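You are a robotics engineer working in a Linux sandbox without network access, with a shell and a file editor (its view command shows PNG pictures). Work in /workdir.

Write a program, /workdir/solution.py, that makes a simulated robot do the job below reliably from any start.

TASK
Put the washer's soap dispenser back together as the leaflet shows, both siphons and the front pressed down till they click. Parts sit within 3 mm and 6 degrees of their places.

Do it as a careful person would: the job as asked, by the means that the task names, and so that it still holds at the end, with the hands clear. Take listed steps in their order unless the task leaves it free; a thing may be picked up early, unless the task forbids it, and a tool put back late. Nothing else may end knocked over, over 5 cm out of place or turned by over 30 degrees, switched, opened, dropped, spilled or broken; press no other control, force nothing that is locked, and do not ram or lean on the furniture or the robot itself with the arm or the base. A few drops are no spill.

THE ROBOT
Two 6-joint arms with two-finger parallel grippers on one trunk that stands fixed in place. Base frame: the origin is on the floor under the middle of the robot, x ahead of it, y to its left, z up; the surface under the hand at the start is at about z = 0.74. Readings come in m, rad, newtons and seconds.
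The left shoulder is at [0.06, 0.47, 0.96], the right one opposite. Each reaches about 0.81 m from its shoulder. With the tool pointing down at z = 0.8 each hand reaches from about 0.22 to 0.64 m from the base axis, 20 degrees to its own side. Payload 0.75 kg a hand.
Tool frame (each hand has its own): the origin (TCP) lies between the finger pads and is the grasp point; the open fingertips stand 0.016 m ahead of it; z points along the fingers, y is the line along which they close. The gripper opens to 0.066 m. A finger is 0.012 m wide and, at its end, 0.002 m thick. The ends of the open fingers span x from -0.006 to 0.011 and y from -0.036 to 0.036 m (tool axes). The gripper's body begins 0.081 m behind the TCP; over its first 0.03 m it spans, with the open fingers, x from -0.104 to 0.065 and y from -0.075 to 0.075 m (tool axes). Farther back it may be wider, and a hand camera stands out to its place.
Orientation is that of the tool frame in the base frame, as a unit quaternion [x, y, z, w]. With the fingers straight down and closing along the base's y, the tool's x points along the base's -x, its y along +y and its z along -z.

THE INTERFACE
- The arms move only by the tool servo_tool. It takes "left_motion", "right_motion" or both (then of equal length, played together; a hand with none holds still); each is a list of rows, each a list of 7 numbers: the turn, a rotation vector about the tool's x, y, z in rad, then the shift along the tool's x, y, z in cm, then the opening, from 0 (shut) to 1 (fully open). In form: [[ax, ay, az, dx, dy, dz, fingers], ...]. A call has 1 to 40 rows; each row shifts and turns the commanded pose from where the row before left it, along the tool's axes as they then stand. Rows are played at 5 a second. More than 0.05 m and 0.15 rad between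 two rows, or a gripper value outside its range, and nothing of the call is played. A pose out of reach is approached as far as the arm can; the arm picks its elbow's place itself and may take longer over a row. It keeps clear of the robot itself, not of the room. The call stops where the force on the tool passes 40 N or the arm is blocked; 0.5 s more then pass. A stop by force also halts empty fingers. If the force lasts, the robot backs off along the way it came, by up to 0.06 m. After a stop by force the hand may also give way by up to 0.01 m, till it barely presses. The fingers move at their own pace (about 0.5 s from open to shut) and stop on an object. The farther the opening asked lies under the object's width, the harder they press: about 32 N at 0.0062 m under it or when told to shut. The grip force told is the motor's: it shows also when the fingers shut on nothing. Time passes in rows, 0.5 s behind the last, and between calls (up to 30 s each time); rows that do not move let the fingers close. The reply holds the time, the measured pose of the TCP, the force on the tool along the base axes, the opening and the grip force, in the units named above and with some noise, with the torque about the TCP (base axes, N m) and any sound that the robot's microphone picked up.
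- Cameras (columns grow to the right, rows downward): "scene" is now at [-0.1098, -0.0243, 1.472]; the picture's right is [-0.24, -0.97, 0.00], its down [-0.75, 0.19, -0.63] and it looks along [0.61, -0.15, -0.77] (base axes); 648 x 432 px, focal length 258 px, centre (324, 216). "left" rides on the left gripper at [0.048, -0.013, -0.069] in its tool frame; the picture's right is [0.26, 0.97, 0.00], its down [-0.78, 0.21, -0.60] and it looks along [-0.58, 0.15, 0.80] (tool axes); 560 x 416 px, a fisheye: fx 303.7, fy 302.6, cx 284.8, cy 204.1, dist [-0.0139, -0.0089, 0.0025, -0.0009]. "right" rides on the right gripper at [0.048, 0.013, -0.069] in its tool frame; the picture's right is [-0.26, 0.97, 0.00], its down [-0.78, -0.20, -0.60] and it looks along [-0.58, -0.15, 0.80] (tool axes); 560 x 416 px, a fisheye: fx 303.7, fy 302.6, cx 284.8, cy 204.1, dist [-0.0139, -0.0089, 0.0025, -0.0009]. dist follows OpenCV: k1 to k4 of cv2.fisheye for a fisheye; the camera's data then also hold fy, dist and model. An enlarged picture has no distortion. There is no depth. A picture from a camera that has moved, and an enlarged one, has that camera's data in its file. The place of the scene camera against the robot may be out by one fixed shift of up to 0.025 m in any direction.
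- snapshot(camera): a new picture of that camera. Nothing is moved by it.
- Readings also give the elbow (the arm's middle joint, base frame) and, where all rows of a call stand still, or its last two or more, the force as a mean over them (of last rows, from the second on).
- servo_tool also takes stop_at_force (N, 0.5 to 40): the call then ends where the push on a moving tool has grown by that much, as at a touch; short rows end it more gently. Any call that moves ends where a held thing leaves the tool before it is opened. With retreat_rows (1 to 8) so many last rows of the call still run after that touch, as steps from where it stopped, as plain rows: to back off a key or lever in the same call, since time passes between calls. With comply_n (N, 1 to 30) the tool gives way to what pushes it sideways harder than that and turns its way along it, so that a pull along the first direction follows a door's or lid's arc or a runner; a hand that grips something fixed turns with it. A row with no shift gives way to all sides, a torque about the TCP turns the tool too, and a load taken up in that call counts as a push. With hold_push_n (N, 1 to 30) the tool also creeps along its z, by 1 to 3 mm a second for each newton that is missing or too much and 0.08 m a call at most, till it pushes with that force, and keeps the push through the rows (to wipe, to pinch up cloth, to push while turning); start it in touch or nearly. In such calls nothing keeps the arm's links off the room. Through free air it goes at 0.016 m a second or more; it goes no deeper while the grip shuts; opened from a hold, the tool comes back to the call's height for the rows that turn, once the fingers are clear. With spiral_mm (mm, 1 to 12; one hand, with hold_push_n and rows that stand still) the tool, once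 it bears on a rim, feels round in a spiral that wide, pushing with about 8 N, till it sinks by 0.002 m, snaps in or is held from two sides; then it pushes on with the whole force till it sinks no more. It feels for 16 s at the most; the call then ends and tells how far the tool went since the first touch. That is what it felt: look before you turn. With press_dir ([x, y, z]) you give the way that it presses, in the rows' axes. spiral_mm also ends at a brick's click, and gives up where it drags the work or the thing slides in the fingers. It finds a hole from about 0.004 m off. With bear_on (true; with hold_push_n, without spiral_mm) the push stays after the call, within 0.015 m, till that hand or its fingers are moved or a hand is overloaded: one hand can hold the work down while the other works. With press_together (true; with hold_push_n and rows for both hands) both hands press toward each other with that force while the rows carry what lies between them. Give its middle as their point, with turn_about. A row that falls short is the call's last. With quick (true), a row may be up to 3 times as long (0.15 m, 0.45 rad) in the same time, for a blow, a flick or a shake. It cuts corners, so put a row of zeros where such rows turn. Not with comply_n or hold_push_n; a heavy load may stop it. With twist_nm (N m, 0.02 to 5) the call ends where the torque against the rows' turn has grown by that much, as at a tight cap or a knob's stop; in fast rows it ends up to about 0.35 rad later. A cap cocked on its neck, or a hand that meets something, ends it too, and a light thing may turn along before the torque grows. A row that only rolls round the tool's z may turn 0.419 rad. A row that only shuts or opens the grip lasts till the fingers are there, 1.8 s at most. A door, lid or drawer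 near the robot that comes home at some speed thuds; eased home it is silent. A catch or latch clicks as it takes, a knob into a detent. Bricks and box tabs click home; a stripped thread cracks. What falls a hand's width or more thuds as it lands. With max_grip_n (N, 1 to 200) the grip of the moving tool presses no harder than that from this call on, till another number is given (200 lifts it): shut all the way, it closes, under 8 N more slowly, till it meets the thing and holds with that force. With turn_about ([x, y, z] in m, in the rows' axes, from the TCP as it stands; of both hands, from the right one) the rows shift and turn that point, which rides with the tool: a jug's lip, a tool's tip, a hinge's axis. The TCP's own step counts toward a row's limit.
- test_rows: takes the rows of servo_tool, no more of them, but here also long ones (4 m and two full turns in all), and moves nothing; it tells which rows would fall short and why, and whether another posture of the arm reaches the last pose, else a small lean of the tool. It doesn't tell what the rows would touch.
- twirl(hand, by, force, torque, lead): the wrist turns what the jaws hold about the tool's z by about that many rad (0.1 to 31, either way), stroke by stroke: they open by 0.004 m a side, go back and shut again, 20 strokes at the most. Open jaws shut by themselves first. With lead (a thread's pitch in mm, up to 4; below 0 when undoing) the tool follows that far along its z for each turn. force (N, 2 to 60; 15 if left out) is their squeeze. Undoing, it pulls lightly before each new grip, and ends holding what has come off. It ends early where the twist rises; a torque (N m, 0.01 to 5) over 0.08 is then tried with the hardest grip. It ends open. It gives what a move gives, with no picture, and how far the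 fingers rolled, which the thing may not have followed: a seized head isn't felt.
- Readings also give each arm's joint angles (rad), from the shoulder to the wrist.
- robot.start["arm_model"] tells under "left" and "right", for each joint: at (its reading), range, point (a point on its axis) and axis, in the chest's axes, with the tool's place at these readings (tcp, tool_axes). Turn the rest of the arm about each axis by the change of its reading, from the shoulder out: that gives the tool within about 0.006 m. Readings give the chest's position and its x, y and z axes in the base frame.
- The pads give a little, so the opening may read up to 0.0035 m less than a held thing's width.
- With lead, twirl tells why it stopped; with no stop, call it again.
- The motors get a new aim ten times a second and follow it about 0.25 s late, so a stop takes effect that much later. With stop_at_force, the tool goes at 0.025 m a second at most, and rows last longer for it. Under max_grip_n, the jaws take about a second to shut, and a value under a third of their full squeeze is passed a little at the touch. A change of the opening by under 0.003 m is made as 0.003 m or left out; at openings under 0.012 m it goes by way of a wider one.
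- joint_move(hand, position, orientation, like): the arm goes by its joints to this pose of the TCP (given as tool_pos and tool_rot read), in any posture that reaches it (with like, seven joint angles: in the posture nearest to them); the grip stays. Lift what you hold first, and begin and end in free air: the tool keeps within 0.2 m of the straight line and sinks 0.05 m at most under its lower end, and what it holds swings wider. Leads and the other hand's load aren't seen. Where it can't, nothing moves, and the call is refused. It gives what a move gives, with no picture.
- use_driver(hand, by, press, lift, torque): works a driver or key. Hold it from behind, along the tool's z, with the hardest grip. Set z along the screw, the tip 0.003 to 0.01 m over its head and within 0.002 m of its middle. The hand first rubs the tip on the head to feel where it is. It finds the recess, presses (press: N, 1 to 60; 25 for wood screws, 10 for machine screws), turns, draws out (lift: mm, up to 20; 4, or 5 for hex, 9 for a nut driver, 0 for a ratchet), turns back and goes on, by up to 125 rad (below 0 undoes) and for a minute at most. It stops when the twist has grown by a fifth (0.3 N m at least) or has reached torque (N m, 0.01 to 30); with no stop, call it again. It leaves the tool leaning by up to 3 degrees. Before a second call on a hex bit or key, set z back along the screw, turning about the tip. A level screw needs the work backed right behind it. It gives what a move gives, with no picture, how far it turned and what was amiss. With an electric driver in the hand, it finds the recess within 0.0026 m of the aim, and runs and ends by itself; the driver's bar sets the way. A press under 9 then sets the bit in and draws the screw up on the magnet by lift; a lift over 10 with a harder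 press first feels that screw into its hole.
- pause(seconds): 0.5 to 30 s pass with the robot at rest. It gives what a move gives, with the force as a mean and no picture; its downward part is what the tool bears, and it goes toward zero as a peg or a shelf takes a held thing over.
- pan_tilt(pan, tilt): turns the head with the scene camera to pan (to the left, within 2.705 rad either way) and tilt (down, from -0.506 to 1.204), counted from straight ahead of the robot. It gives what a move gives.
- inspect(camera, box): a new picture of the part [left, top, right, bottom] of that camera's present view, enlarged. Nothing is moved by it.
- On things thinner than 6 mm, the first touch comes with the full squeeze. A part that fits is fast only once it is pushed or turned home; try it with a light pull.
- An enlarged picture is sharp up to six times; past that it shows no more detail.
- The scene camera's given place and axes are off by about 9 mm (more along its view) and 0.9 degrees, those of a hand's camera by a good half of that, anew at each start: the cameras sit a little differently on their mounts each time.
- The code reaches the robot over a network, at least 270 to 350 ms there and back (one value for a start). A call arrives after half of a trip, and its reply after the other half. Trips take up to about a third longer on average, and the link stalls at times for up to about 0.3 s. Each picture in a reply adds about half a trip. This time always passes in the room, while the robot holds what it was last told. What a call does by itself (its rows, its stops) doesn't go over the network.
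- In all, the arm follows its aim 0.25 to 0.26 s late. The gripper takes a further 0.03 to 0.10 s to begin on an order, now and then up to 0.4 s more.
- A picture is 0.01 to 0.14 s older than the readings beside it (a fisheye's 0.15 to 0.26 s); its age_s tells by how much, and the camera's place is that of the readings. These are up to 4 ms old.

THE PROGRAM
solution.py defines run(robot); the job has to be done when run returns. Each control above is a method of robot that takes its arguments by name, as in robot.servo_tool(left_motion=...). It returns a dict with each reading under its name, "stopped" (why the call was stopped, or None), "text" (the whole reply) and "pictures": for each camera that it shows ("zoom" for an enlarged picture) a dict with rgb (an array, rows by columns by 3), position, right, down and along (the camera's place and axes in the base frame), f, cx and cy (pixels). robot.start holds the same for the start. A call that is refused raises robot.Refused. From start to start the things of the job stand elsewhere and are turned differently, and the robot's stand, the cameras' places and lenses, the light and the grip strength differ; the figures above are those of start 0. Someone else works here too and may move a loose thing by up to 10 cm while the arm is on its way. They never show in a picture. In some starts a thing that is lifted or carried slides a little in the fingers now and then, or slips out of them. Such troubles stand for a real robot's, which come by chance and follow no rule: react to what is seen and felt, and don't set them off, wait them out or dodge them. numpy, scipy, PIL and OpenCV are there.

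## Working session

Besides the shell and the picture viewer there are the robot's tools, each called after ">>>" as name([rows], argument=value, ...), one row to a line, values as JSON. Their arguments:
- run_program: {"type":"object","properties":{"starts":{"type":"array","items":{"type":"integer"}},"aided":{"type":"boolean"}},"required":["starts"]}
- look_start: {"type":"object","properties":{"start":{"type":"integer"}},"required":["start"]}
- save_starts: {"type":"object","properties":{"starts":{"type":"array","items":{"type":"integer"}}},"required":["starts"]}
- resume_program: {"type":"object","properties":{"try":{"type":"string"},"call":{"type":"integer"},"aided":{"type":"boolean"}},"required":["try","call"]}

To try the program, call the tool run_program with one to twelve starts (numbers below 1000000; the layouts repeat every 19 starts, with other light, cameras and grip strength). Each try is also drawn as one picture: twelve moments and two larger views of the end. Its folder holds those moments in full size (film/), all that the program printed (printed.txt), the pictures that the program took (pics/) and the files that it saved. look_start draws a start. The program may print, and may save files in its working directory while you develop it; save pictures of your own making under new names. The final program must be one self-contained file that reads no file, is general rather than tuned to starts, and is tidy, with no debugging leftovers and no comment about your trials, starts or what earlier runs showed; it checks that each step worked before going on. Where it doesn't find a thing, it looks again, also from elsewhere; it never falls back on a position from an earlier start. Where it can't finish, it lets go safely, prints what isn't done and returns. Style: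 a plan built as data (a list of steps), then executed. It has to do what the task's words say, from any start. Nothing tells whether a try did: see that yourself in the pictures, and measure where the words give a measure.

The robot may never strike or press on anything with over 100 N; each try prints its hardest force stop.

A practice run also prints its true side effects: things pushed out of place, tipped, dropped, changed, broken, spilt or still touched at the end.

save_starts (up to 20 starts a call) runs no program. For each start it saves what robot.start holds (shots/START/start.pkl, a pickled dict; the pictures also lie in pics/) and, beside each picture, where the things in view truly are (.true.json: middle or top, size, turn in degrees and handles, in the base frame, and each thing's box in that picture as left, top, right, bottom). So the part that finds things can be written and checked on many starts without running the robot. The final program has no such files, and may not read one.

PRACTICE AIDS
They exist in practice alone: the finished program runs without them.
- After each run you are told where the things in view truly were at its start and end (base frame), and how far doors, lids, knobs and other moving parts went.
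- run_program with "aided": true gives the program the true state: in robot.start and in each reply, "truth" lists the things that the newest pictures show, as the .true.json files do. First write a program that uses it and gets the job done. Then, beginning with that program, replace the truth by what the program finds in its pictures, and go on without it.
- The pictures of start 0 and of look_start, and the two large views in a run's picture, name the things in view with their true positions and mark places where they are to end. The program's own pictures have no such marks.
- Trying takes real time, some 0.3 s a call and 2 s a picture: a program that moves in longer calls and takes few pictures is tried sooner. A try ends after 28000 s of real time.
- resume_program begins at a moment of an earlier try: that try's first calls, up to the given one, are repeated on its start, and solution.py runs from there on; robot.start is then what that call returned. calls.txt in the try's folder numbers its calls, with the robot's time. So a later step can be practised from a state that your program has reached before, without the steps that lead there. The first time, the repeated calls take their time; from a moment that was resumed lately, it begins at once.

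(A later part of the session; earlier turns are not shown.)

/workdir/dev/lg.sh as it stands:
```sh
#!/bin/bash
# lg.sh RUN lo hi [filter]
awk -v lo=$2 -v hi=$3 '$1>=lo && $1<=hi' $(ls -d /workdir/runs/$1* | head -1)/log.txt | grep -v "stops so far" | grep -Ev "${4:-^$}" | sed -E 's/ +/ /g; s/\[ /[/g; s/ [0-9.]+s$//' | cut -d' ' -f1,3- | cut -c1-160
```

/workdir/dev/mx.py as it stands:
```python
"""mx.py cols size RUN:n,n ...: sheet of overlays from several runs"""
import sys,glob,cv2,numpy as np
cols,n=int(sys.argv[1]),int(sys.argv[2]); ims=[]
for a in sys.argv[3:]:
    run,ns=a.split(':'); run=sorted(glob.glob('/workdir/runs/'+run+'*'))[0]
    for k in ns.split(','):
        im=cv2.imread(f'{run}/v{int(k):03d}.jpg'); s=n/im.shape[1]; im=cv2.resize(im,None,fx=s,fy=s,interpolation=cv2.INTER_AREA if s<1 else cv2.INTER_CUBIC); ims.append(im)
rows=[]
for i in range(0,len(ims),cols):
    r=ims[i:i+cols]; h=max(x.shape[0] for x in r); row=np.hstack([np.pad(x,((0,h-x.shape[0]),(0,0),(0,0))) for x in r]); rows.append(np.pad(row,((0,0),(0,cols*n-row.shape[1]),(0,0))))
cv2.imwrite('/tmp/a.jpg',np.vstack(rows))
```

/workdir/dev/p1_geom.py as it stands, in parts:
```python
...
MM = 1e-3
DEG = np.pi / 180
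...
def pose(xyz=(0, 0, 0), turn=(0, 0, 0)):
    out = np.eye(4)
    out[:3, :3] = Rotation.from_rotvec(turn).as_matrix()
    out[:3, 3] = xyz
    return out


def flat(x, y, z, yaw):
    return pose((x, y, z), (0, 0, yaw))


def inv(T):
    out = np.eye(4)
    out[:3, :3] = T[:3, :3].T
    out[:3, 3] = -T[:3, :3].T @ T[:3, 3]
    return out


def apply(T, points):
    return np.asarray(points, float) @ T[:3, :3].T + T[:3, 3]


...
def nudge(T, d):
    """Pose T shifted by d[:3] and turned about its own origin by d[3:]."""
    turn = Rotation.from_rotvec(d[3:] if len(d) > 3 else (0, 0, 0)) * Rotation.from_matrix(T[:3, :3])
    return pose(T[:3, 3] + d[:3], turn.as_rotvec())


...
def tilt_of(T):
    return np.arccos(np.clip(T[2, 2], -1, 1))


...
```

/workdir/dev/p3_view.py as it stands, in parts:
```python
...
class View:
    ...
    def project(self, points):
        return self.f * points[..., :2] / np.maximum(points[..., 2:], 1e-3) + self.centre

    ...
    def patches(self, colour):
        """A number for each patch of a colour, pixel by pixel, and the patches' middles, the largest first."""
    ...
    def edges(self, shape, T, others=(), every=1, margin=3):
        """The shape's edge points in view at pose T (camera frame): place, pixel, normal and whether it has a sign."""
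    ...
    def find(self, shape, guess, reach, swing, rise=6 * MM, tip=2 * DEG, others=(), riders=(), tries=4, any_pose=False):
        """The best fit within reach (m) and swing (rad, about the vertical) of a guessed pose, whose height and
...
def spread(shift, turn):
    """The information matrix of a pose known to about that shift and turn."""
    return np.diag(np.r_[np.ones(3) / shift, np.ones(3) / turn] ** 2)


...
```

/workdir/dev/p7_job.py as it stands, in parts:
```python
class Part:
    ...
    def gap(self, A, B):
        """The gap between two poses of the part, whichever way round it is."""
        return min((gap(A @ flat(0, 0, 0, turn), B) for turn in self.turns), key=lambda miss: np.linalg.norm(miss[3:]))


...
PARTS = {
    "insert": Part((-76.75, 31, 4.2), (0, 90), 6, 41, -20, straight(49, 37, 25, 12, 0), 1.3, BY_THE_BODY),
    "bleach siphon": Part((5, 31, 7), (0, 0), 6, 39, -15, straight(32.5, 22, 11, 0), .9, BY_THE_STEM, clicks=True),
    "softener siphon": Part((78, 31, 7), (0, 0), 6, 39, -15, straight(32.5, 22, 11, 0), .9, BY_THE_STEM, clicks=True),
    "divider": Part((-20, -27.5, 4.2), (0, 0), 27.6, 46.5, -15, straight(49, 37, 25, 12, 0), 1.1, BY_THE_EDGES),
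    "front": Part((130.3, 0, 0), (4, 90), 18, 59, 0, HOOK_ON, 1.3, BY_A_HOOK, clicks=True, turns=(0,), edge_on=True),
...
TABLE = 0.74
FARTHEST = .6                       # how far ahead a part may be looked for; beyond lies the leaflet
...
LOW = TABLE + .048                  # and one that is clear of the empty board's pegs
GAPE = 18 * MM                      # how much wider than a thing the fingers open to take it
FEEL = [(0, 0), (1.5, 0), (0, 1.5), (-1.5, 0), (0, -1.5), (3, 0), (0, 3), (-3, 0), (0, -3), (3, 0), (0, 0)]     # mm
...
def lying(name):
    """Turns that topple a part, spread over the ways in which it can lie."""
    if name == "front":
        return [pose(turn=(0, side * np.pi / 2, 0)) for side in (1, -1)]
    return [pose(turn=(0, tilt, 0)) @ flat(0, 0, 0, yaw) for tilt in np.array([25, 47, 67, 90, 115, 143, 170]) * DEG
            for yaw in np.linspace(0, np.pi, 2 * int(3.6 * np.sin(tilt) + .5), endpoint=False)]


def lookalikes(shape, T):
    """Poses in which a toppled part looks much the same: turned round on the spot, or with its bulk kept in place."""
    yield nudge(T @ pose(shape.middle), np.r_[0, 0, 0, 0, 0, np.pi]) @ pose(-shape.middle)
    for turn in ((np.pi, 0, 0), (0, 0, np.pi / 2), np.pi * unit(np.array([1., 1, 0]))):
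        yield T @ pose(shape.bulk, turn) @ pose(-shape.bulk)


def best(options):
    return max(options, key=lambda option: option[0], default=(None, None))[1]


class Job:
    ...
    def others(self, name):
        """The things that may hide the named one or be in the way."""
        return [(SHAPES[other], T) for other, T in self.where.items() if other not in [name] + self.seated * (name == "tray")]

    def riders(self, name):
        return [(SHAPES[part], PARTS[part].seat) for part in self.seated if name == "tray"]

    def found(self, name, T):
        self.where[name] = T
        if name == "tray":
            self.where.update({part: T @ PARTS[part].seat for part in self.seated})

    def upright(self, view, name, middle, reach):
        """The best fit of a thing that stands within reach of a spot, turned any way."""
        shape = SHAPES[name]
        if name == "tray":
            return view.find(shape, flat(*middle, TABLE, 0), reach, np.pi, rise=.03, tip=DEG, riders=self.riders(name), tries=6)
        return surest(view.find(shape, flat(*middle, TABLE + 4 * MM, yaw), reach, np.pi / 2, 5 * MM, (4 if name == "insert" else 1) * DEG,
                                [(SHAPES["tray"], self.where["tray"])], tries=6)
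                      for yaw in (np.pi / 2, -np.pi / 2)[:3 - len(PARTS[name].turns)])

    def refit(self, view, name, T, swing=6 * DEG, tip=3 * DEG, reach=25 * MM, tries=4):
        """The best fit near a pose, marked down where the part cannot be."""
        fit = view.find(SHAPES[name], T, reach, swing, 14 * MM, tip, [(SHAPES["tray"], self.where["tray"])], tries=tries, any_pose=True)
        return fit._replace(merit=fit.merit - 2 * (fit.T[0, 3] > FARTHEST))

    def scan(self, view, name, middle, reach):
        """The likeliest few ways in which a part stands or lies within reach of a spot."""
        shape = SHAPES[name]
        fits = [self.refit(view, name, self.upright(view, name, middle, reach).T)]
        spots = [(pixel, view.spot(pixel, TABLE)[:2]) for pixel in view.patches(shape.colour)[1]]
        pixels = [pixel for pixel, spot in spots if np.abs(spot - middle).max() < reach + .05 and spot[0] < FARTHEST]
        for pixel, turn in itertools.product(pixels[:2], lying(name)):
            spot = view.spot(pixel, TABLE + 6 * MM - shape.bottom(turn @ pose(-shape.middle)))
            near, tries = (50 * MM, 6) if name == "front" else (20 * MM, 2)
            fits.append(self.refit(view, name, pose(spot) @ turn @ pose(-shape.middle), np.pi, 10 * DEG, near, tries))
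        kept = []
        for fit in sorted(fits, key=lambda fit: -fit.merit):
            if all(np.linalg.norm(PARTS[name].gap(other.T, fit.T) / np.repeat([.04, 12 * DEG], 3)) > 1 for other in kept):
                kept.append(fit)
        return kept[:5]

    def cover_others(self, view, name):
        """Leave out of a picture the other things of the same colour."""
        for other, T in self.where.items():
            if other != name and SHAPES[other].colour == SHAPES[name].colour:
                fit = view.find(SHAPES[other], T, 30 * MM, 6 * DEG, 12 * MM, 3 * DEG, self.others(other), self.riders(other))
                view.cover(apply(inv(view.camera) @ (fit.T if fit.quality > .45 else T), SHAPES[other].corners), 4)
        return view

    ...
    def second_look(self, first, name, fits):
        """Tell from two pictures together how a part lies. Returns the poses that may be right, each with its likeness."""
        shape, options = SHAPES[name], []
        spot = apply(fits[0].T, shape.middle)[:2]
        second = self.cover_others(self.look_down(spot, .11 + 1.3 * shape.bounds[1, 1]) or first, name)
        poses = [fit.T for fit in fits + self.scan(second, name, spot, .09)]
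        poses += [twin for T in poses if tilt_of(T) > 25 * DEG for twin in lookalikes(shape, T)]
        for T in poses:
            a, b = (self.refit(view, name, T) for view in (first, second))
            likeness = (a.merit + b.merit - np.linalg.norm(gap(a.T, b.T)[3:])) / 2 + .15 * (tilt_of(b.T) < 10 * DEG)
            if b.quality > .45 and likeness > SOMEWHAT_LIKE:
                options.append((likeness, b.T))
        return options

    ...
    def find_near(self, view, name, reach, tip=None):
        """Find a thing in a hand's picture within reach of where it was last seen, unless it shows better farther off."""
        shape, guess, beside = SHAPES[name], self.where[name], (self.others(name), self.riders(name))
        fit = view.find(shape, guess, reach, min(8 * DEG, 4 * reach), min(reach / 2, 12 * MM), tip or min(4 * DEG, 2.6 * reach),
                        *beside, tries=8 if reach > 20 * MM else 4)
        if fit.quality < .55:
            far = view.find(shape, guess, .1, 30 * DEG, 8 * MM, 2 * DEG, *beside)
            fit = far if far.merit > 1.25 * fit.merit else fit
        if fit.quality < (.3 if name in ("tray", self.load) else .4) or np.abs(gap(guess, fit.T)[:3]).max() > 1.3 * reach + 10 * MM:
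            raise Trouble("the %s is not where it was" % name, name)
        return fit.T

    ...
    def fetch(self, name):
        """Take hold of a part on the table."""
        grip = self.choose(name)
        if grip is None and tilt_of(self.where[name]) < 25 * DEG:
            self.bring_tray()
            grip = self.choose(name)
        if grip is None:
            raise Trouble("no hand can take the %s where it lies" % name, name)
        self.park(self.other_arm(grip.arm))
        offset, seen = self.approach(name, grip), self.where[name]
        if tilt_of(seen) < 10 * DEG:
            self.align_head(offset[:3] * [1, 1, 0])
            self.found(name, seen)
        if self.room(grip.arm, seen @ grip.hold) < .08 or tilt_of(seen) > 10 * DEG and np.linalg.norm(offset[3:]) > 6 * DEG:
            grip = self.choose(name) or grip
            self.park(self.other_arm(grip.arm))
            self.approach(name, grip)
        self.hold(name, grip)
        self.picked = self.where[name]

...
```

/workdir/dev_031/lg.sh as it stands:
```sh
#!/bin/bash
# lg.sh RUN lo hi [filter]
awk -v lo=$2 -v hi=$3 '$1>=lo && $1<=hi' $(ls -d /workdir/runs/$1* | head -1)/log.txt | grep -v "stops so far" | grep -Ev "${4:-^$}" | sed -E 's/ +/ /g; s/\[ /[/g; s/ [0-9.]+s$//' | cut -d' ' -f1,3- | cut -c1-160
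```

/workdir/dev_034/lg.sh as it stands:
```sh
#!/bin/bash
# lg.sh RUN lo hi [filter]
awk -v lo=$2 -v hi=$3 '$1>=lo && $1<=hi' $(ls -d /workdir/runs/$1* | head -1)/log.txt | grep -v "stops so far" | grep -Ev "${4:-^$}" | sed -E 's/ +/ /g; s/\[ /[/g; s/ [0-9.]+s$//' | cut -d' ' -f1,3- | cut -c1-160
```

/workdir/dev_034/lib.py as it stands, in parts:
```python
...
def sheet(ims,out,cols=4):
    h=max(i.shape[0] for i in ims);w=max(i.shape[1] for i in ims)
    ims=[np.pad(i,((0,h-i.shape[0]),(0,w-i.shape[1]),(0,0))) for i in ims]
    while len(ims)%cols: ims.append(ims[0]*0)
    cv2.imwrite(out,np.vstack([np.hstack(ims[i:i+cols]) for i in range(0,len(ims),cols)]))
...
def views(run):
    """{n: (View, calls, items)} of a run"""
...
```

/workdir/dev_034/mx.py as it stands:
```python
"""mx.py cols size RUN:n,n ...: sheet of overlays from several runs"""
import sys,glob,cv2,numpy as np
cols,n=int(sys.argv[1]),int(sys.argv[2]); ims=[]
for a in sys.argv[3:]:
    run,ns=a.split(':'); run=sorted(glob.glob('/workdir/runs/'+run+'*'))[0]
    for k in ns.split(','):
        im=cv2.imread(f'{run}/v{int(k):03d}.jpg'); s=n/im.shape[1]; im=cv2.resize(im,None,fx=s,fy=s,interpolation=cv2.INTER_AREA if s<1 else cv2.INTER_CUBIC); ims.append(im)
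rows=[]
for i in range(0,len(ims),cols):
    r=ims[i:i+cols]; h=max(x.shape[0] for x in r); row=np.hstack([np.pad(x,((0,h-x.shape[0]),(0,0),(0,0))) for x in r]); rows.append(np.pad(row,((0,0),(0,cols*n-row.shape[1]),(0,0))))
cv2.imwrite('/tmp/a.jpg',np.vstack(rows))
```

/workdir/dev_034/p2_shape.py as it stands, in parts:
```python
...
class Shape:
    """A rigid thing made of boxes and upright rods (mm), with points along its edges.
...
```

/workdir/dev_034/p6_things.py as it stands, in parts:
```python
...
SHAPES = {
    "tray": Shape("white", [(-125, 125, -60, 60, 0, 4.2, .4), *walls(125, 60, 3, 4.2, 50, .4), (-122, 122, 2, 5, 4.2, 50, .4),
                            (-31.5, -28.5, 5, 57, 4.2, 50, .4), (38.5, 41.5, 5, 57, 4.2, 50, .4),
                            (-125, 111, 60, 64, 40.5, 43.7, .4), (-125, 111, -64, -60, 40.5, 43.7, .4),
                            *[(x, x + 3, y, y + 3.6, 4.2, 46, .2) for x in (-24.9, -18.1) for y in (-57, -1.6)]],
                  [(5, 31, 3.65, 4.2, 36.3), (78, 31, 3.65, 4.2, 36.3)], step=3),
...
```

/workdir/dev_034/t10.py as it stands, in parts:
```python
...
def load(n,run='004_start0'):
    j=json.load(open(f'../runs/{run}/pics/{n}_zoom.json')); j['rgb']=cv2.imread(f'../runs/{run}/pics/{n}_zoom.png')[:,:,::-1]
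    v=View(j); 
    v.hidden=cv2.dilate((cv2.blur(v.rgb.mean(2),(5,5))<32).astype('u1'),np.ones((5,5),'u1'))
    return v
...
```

```bash
cd /workdir; ls runs/036_start24/v26*.jpg runs/036_start30/v25*.jpg | tr '\n' ' '; python3 dev/mx.py 4 400 035_start31:238,241 035_start32:239,242 036_start21:227,230 036_start24:265,268 036_start30:255,258 040_start39:219,222
```

```text
runs/036_start24/v269.jpg runs/036_start30/v258.jpg [ WARN:0@0.039] global loadsave.cpp:275 findDecoder imread_('/workdir/runs/036_start24/v265.jpg'): can't open/read file: check file path/integrity
Traceback (most recent call last):
  File "/workdir/dev/mx.py", line 7, in <module>
    im=cv2.imread(f'{run}/v{int(k):03d}.jpg'); s=n/im.shape[1]; im=cv2.resize(im,None,fx=s,fy=s,interpolation=cv2.INTER_AREA if s<1 else cv2.INTER_CUBIC); ims.append(im)
                                                   ^^^^^^^^
AttributeError: 'NoneType' object has no attribute 'shape'
```

View /tmp/a.jpg

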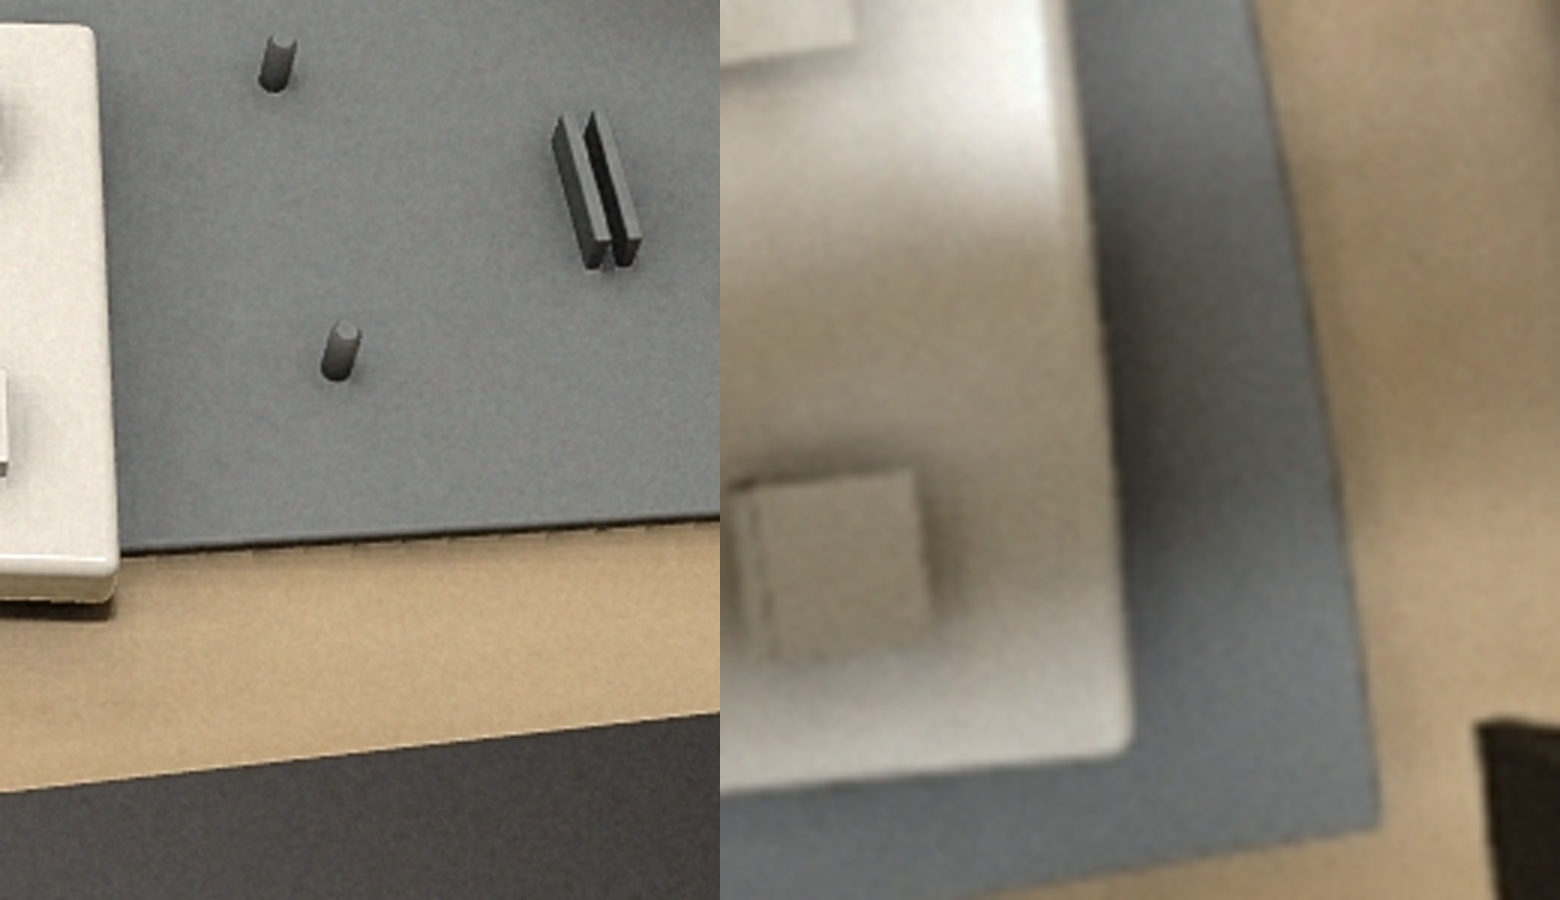

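```bash
cd /workdir; python3 dev/mx.py 4 400 035_start31:238,241 035_start32:239,242 036_start21:227,230 036_start24:269,$(ls runs/036_start24/v27*.jpg | head -1 | grep -o 'v[0-9]*' | tr -d v) 036_start30:258,$(ls runs/036_start30/v26*.jpg | head -1 | grep -o 'v[0-9]*' | tr -d v) && echo ok; python3 - <<'E'
import pickle
s=pickle.load(open('/workdir/runs/037_start39/start.pkl','rb')); print(s['arm_model']['right']['range'])
E
```

```text
ok
[[-3.05433, 3.05433], [-1.81514, 1.22173], [0.0, 0.0], [0.03491, 3.10669], [-3.05433, 3.05433], [-1.8326, 2.19911], [-3.05433, 3.05433]]
```

View /tmp/a.jpg

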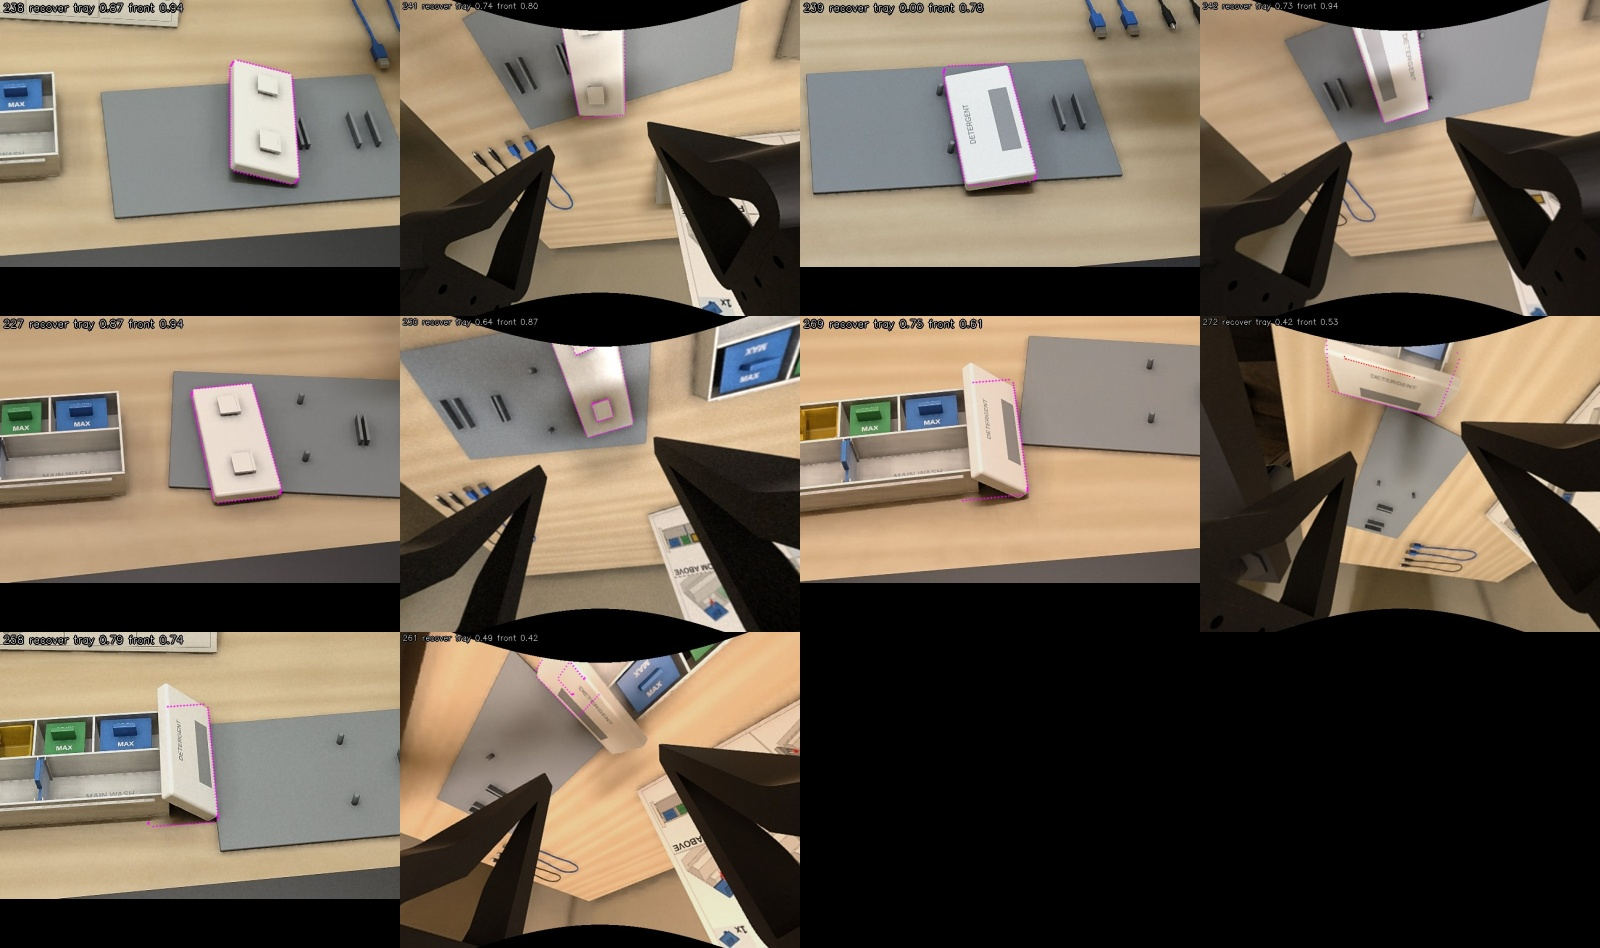

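```bash
cd /workdir/dev; cat > t40.py <<'E'
from lib import *
V=views('035_start32'); v,calls,items=V[239]
T=[it for it in items if it[0] is SHAPES['front']][0][1]
print(T, (v.camera@T)[2])
out=[]
for x in (13,-5):
    Y,Z=np.meshgrid(np.arange(-90,90,.25),np.arange(90,-10,-.25))
    P=np.dstack([np.full_like(Y,x),Y,Z])*MM
    px=v.project(apply(T,P.reshape(-1,3))).reshape(*Y.shape,2).astype('f4')
    im=cv2.remap(v.rgb,px,None,cv2.INTER_CUBIC)
    g=im.mean(2); m=(g<.8*np.percentile(g,70))&(np.abs(Y)<60)&(Z>3)&(Z<77)
    n,lab,st,_=cv2.connectedComponentsWithStats(m.astype('u1')); k=1+st[1:,4].argmax(); print(x,Y[lab==k].min(),Y[lab==k].max(),Z[lab==k].min(),Z[lab==k].max())
    out.append(np.clip(im[:,:,::-1],0,255).astype('u1'))
# fixtures
V=views('040_start39'); v=V[222][0]
ims=[]
for n,(v,z) in enumerate(((V[219][0],.746),(V[222][0],.746))):
    X,Y=np.meshgrid(np.arange(.26,.46,.0005),np.arange(-.44,-.2,.0005))
    px=v.project(apply(inv(v.camera),np.dstack([X,Y,np.full_like(X,z)]).reshape(-1,3))).reshape(*X.shape,2).astype('f4')
    ims.append(np.clip(cv2.remap(v.rgb,px,None,cv2.INTER_CUBIC)[:,:,::-1],0,255).astype('u1')); print(v.camera[:3,3])
sheet([out[0]]+ims,'/tmp/a.jpg',3)
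E
python3 t40.py
```

```text
[[ 0.04 -0.08 -1.    0.22]
 [-0.54 -0.84  0.05 -0.02]
 [-0.84  0.54 -0.08  0.89]
 [ 0.    0.    0.    1.  ]] [1.   0.05 0.03 0.76]
13 -47.0 42.75 10.5 34.0
-5 -36.25 55.75 3.75 27.75
[-0.12 -0.    1.49]
[ 0.32 -0.12  1.02]
```

View /tmp/a.jpg

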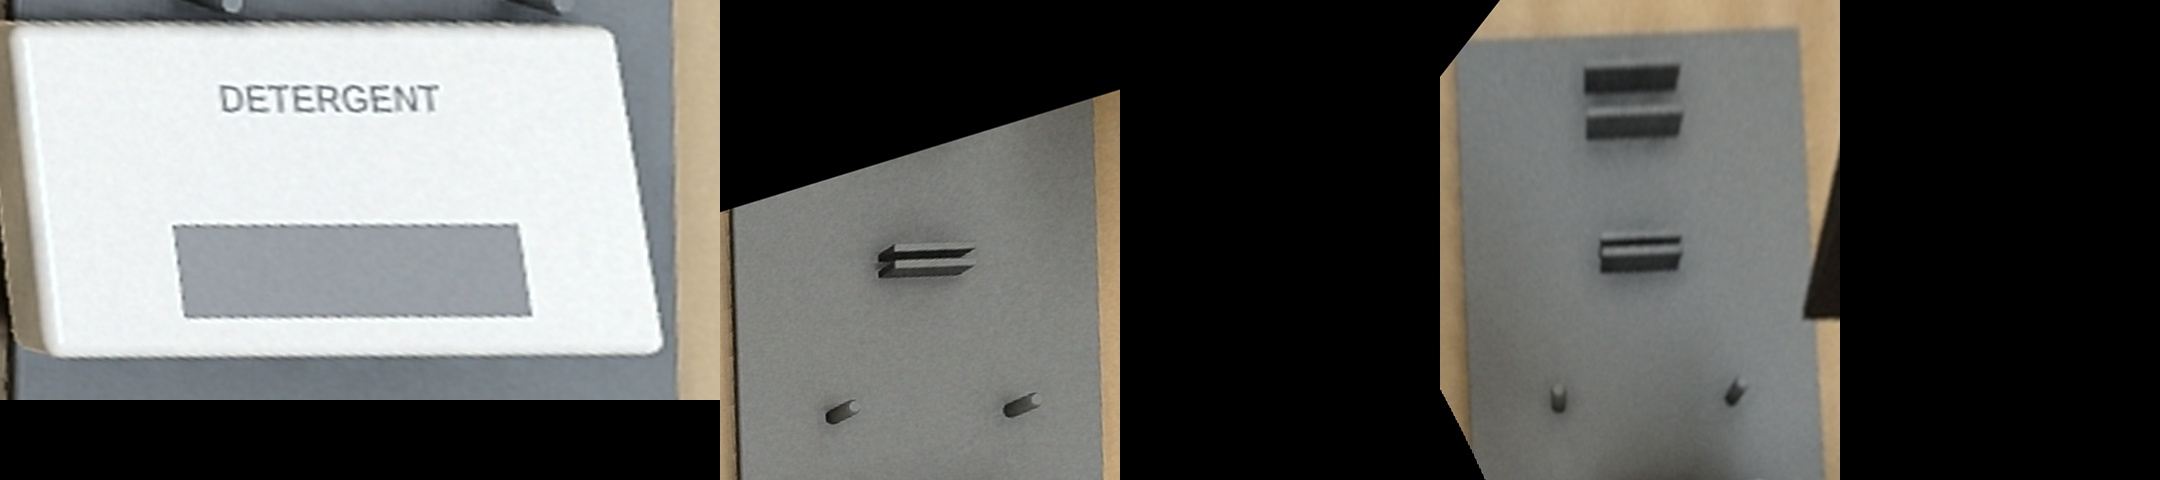

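```bash
cd /workdir; cp -r dev dev_037; cd dev; python3 - <<'E'
p=open('p6_things.py').read()
p+='''BAR = Shape("grey", [(13.6, 13.9, -44, 44, 9, 31.5, .1)])       # printed on the front's face

# What a part stands on or in on the board.
PEG = Shape("grey", [(-3.5, 3.5, -3.5, 3.5, 0, 18, .1)])
RACKS = {"bleach siphon": PEG, "softener siphon": PEG, "divider": Shape("grey", [(-5.5, 5.5, -20, 20, 0, 12, .1)]),
         "front": Shape("grey", [(-9, 17, -24, 24, 0, 14, .1)], step=4)}
'''
open('p6_things.py','w').write(p)
p=open('p7_job.py').read()
p=p.replace('''        return [pose(turn=(0, side * np.pi / 2, 0)) for side in (1, -1)]
''','''        return [pose(turn=(0, tilt * DEG, 0)) for tilt in (-90, -65, -42, 50, 90)]
''')
old=p[p.index('def lookalikes'):p.index('def best(')]
new='''def lookalikes(name, T):
    """Poses in which a toppled part looks much the same: turned round on the spot, or with its bulk kept in place."""
    shape = SHAPES[name]
    yield nudge(T @ pose(shape.middle), np.r_[0, 0, 0, 0, 0, np.pi]) @ pose(-shape.middle)
    for turn in np.eye(3) if name == "front" else np.array([(1, 0, 0), (0, 0, .5), (.707, .707, 0)]):
        yield T @ pose(shape.bulk, np.pi * turn) @ pose(-shape.bulk)


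'''
p=p.replace(old,new).replace('lookalikes(shape, T)]','lookalikes(name, T)]')
old=p[p.index('    def riders('):p.index('    def found(')]
new='''    def riders(self, name, T):
        """What shows on a thing at that pose, besides its own edges."""
        if name == "front" and tilt_of(T) > TOPPLED:
            return [(BAR, np.eye(4))]
        return [(SHAPES[part], PARTS[part].seat) for part in self.seated if name == "tray"]

'''
p=p.replace(old,new)
p=p.replace('''            return view.find(shape, flat(*middle, TABLE, 0), reach, np.pi, rise=.03, tip=DEG, riders=self.riders(name), tries=6)
''','''            guess = flat(*middle, TABLE, 0)
            return view.find(shape, guess, reach, np.pi, rise=.03, tip=DEG, riders=self.riders(name, guess), tries=6)
''')
p=p.replace('self.others(other), self.riders(other))','self.others(other), self.riders(other, T))')
p=p.replace('''        shape, guess, beside = SHAPES[name], self.where[name], (self.others(name), self.riders(name))
''','''        shape, guess = SHAPES[name], self.where[name]
        beside = self.others(name), self.riders(name, guess)
''')
old=p[p.index('    def refit('):p.index('    def scan(')]
new='''    def refit(self, view, name, T, swing=6 * DEG, tip=3 * DEG, reach=25 * MM, tries=4):
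        """The best fit near a pose, marked down where the part cannot be."""
        fit = view.find(SHAPES[name], T, reach, swing, 14 * MM, tip, [(SHAPES["tray"], self.where["tray"])], self.riders(name, T), tries, True)
        doubt = 2 * (fit.T[0, 3] > FARTHEST)
        if name == "front" and tilt_of(fit.T) > TOPPLED:
            # Its face is told by the bar. Toppling turns it about its length, which keeps its direction.
            at = inv(view.camera) @ fit.T
            bar = view.fit(BAR, at, spread(2 * MM, DEG), [(SHAPES[name], at)])
            doubt += 2 * (.5 - bar.quality) * np.isfinite(bar.merit) + .4 * (fit.T[:3, 1] @ self.where.get(name, fit.T)[:3, 1] < 0)
        return fit._replace(merit=fit.merit - doubt)

'''
p=p.replace(old,new)
p=p.replace('> 25 * DEG','> TOPPLED').replace('< 25 * DEG','< TOPPLED')
p=p.replace('''GAPE = 18''','''TOPPLED = 25 * DEG                  # a part that tilts more does not stand
GAPE = 18''')
open('p7_job.py','w').write(p)
E
cat > t41.py <<'E'
from lib import *
import sys,time
def P(T): return "(%.0f %.0f %.0f) face %s top %s"%(*(apply(T,SHAPES['front'].middle)*1e3),T[:3,0],T[:3,2])
cases=[('035_start31',238,241),('035_start32',239,242),('036_start21',227,230),('036_start24',269,272),('036_start30',258,261),('040_start39',219,222)]
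ims=[]
for run,a,b in [cases[int(k)] for k in sys.argv[1:]]:
    V=views(run); n=max(int(f[-7:-4]) for f in glob.glob(f'/workdir/runs/{run}/state*.pkl') if int(f[-7:-4])<a)
    st=pickle.load(open(f'/workdir/runs/{run}/state{n:03d}.pkl','rb'))[2]
    job=object.__new__(Job); job.where=st['where']; job.seated=st['seated']; job.load=None
    last=flat(0,0,0,-np.pi/2); last[:3,3]=job.where['front'][:3,3]; job.where['front']=last
    v,w=V[a][0],V[b][0]; job.look_down=lambda *a: w; job.cover_others=lambda v,n: v
    spot=v.spot(v.centre,TABLE)[:2]; t=time.time()
    fits=job.scan(v,'front',spot,.15); print('#',run,time.time()-t)
    for f in fits[:3]: print('  scan %.2f %.2f'%(f.quality,f.merit),P(f.T))
    o=sorted(job.second_look(v,'front',fits),key=lambda o:-o[0]); seen=[]
    for l,T in o:
        if all(np.linalg.norm(gap(T,S)[3:])>.3 for S in seen) and len(seen)<3: seen.append(T); print('  2nd %.2f'%l,P(T))
    print('  ',time.time()-t)
E
(python3 t41.py 0 1 2 > /tmp/o1 2>&1 & python3 t41.py 3 4 5 > /tmp/o2 2>&1; wait); cat /tmp/o1 /tmp/o2
```

```text
# 035_start31 2.416273593902588
  scan 0.84 2.34 (558 -88 768) face [ 0.42 -0.05  0.9 ] top [-0.88  0.21  0.42]
  scan 0.77 2.26 (574 -91 782) face [ 0.64 -0.08 -0.76] top [ 0.75 -0.13  0.65]
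  scan 0.80 2.25 (589 -95 760) face [ 0.   -0.03 -1.  ] top [ 0.98 -0.19  0.01]
  2nd 2.55 (362 -243 768) face [ 0.01  0.27 -0.96] top [-0.16 -0.95 -0.27]
  2nd 1.92 (362 -242 767) face [ 0.    0.23 -0.97] top [0.16 0.96 0.23]
  2nd 1.87 (362 -240 760) face [ 0.01 -0.25  0.97] top [-0.16 -0.95 -0.25]
   8.514604330062866
# 035_start32 1.8618874549865723
  scan 0.95 3.70 (403 -249 755) face [-0.01  0.2   0.98] top [ 0.03  0.98 -0.2 ]
  scan 0.72 2.26 (404 -249 757) face [0.03 0.41 0.91] top [-0.03 -0.91  0.41]
  scan 0.46 2.19 (409 -247 766) face [ 0.01 -0.02 -1.  ] top [-0.03 -1.    0.02]
  2nd 3.30 (400 -248 758) face [-0.01  0.19  0.98] top [ 0.01  0.98 -0.19]
  2nd 2.12 (402 -243 735) face [-0.02 -0.41  0.91] top [0.   0.91 0.41]
  2nd 2.11 (398 -245 788) face [0.02 0.65 0.76] top [ 0.    0.76 -0.65]
   15.740790367126465
# 036_start21 1.635772705078125
  scan 0.78 2.97 (371 -159 754) face [ 0. -0. -1.] top [ 0.03 -1.    0.  ]
  scan 0.45 2.15 (355 -150 776) face [-0.   -0.63 -0.78] top [ 0.03 -0.78  0.63]
  scan 0.66 2.04 (359 -154 781) face [-0.03  0.72  0.69] top [ 0.02 -0.69  0.72]
  2nd 2.52 (368 -160 757) face [ 0.03  0.05 -1.  ] top [ 0.04 -1.   -0.04]
  2nd 1.98 (369 -159 748) face [-0.03 -0.05  1.  ] top [-0.05  1.    0.05]
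  2nd 1.90 (368 -160 757) face [ 0.02  0.08 -1.  ] top [-0.04  1.    0.08]
   14.767882823944092
# 036_start24 1.746750831604004
  scan 0.91 3.44 (386 -6 768) face [ 0.01 -0.76  0.65] top [-0.03  0.65  0.76]
  scan 0.50 1.65 (364 16 778) face [ 0.05 -0.64 -0.77] top [-0.   -0.77  0.64]
  scan 0.61 1.51 (376 1 769) face [ 0.   -0.12  0.99] top [-0.03  0.99  0.12]
  2nd 2.95 (379 -7 772) face [ 0.02 -0.75  0.67] top [-0.    0.67  0.75]
  2nd 1.65 (379 -14 776) face [-0.01  0.75 -0.66] top [ 0.01 -0.66 -0.75]
   15.767616748809814
# 036_start30 2.1376686096191406
  scan 0.92 3.47 (379 -27 770) face [-0.03 -0.75  0.66] top [0.01 0.66 0.75]
  scan 0.82 2.11 (603 -11 759) face [-0.   -0.01 -1.  ] top [ 0.99 -0.13 -0.  ]
  scan 0.86 1.86 (566 28 779) face [-0.62  0.05 -0.78] top [-0.76  0.21  0.62]
  2nd 2.64 (345 -32 773) face [-0.02 -0.74  0.67] top [0.01 0.67 0.75]
  2nd 1.67 (344 -20 758) face [ 0.02 -0.02  1.  ] top [0.02 1.   0.02]
  2nd 1.65 (328 -6 780) face [-0.02 -0.65 -0.76] top [-0.01 -0.76  0.65]
   13.303892374038696
# 040_start39 1.5431513786315918
  scan 0.81 3.09 (341 -136 759) face [ 0.02 -0.02 -1.  ] top [-0.15 -0.99  0.02]
  scan 0.53 2.45 (334 -133 767) face [-0.09 -0.41 -0.91] top [-0.12 -0.9   0.42]
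  scan 0.83 2.09 (332 -133 766) face [ 0.   -0.31  0.95] top [0.16 0.94 0.3 ]
  2nd 2.46 (346 -145 757) face [ 0.01  0.02 -1.  ] top [-0.15 -0.99 -0.02]
  2nd 1.98 (346 -142 762) face [-0.08 -0.4  -0.91] top [-0.13 -0.91  0.4 ]
  2nd 1.94 (346 -145 757) face [-0.   -0.02 -1.  ] top [ 0.15  0.99 -0.02]
   16.854461908340454
```

```bash
cd /workdir/dev; cat > t42.py <<'E'
from lib import *
V=views('035_start31'); v=V[238][0]
print(v.spot(v.centre,TABLE), [v.spot(p,TABLE) for p in v.patches('white')[1][:5]], v.hidden.mean())
print([(v.camera@it[1])[:3,3] for it in V[238][2]])
print([k for k in V if 225<k<245])
E
python3 t42.py; ../dev/lg.sh 035_start31 236 242
```

```text
[ 0.43 -0.05  0.74] [array([ 0.38, -0.25,  0.74]), array([ 0.58, -0.12,  0.74]), array([ 0.6 , -0.01,  0.74]), array([0.61, 0.06, 0.74])] 0.06368598536808413
[array([0.39, 0.13, 0.74]), array([ 0.38, -0.21,  0.76])]
[227, 229, 231, 238, 241, 244]
236 grip 15.0 -> 15.0
237 move (420.0 -380.0 1020.0) yaw 0.0 tilt 0.0 bend 1.63 miss [-3.9 -0.5 -3.6] mm [0.4 0.3 -0.5] deg
238 find tray q0.87 m12.8 (388.8 132.6 737.6) yaw -91.1 tilt 0.8 d [16.8 8.3 -2.8] mm [0.1 -0.2 0. ] deg
238 find front q0.94 m2.95 (377.8 -205.6 762.1) yaw 75.4 tilt 103.5 scan
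238 find front q0.58 m2.60 (361.3 -283.6 751.0) yaw 79.9 tilt 76.7 scan
238 find front q0.64 m0.69 (213.2 -279.2 743.9) yaw 179.1 tilt 0.3 scan
239 grip 66.0 -> 66.0
240 move (396.3 -243.6 954.0) yaw 0.0 tilt 0.0 bend 1.63 miss [-0.8 -1.6 0.7] mm [0.2 0.3 -0.6] deg
242 move (420.0 -380.0 1020.0) yaw 0.0 tilt 0.0 bend 1.62 miss [-4. -1.2 -2.9] mm [0.4 0.6 -0.5] deg
242 find tray q0.74 m3.2 (365.2 145.8 742.3) yaw -87.2 tilt 0.3 d [-6.8 21.5 1.9] mm [-0.5 -0.1 3.9] deg
242 find front q0.80 m2.22 (370.9 -201.4 758.9) yaw 79.2 tilt 93.7 scan
242 find front q0.64 m2.08 (368.8 -201.3 763.3) yaw -99.0 tilt 90.0 scan
242 find front q0.52 m1.22 (305.7 -258.9 739.5) yaw 81.7 tilt 0.6 scan
242 second_look 2.65 t104 2.63 t75 2.55 t106 2.41 t86 2.38 t94 2.32 t77 2.23 t94 2.21 t90
242 SEARCHED (362.1 -240.3 760.0) yaw 77.9 tilt 104.2
```

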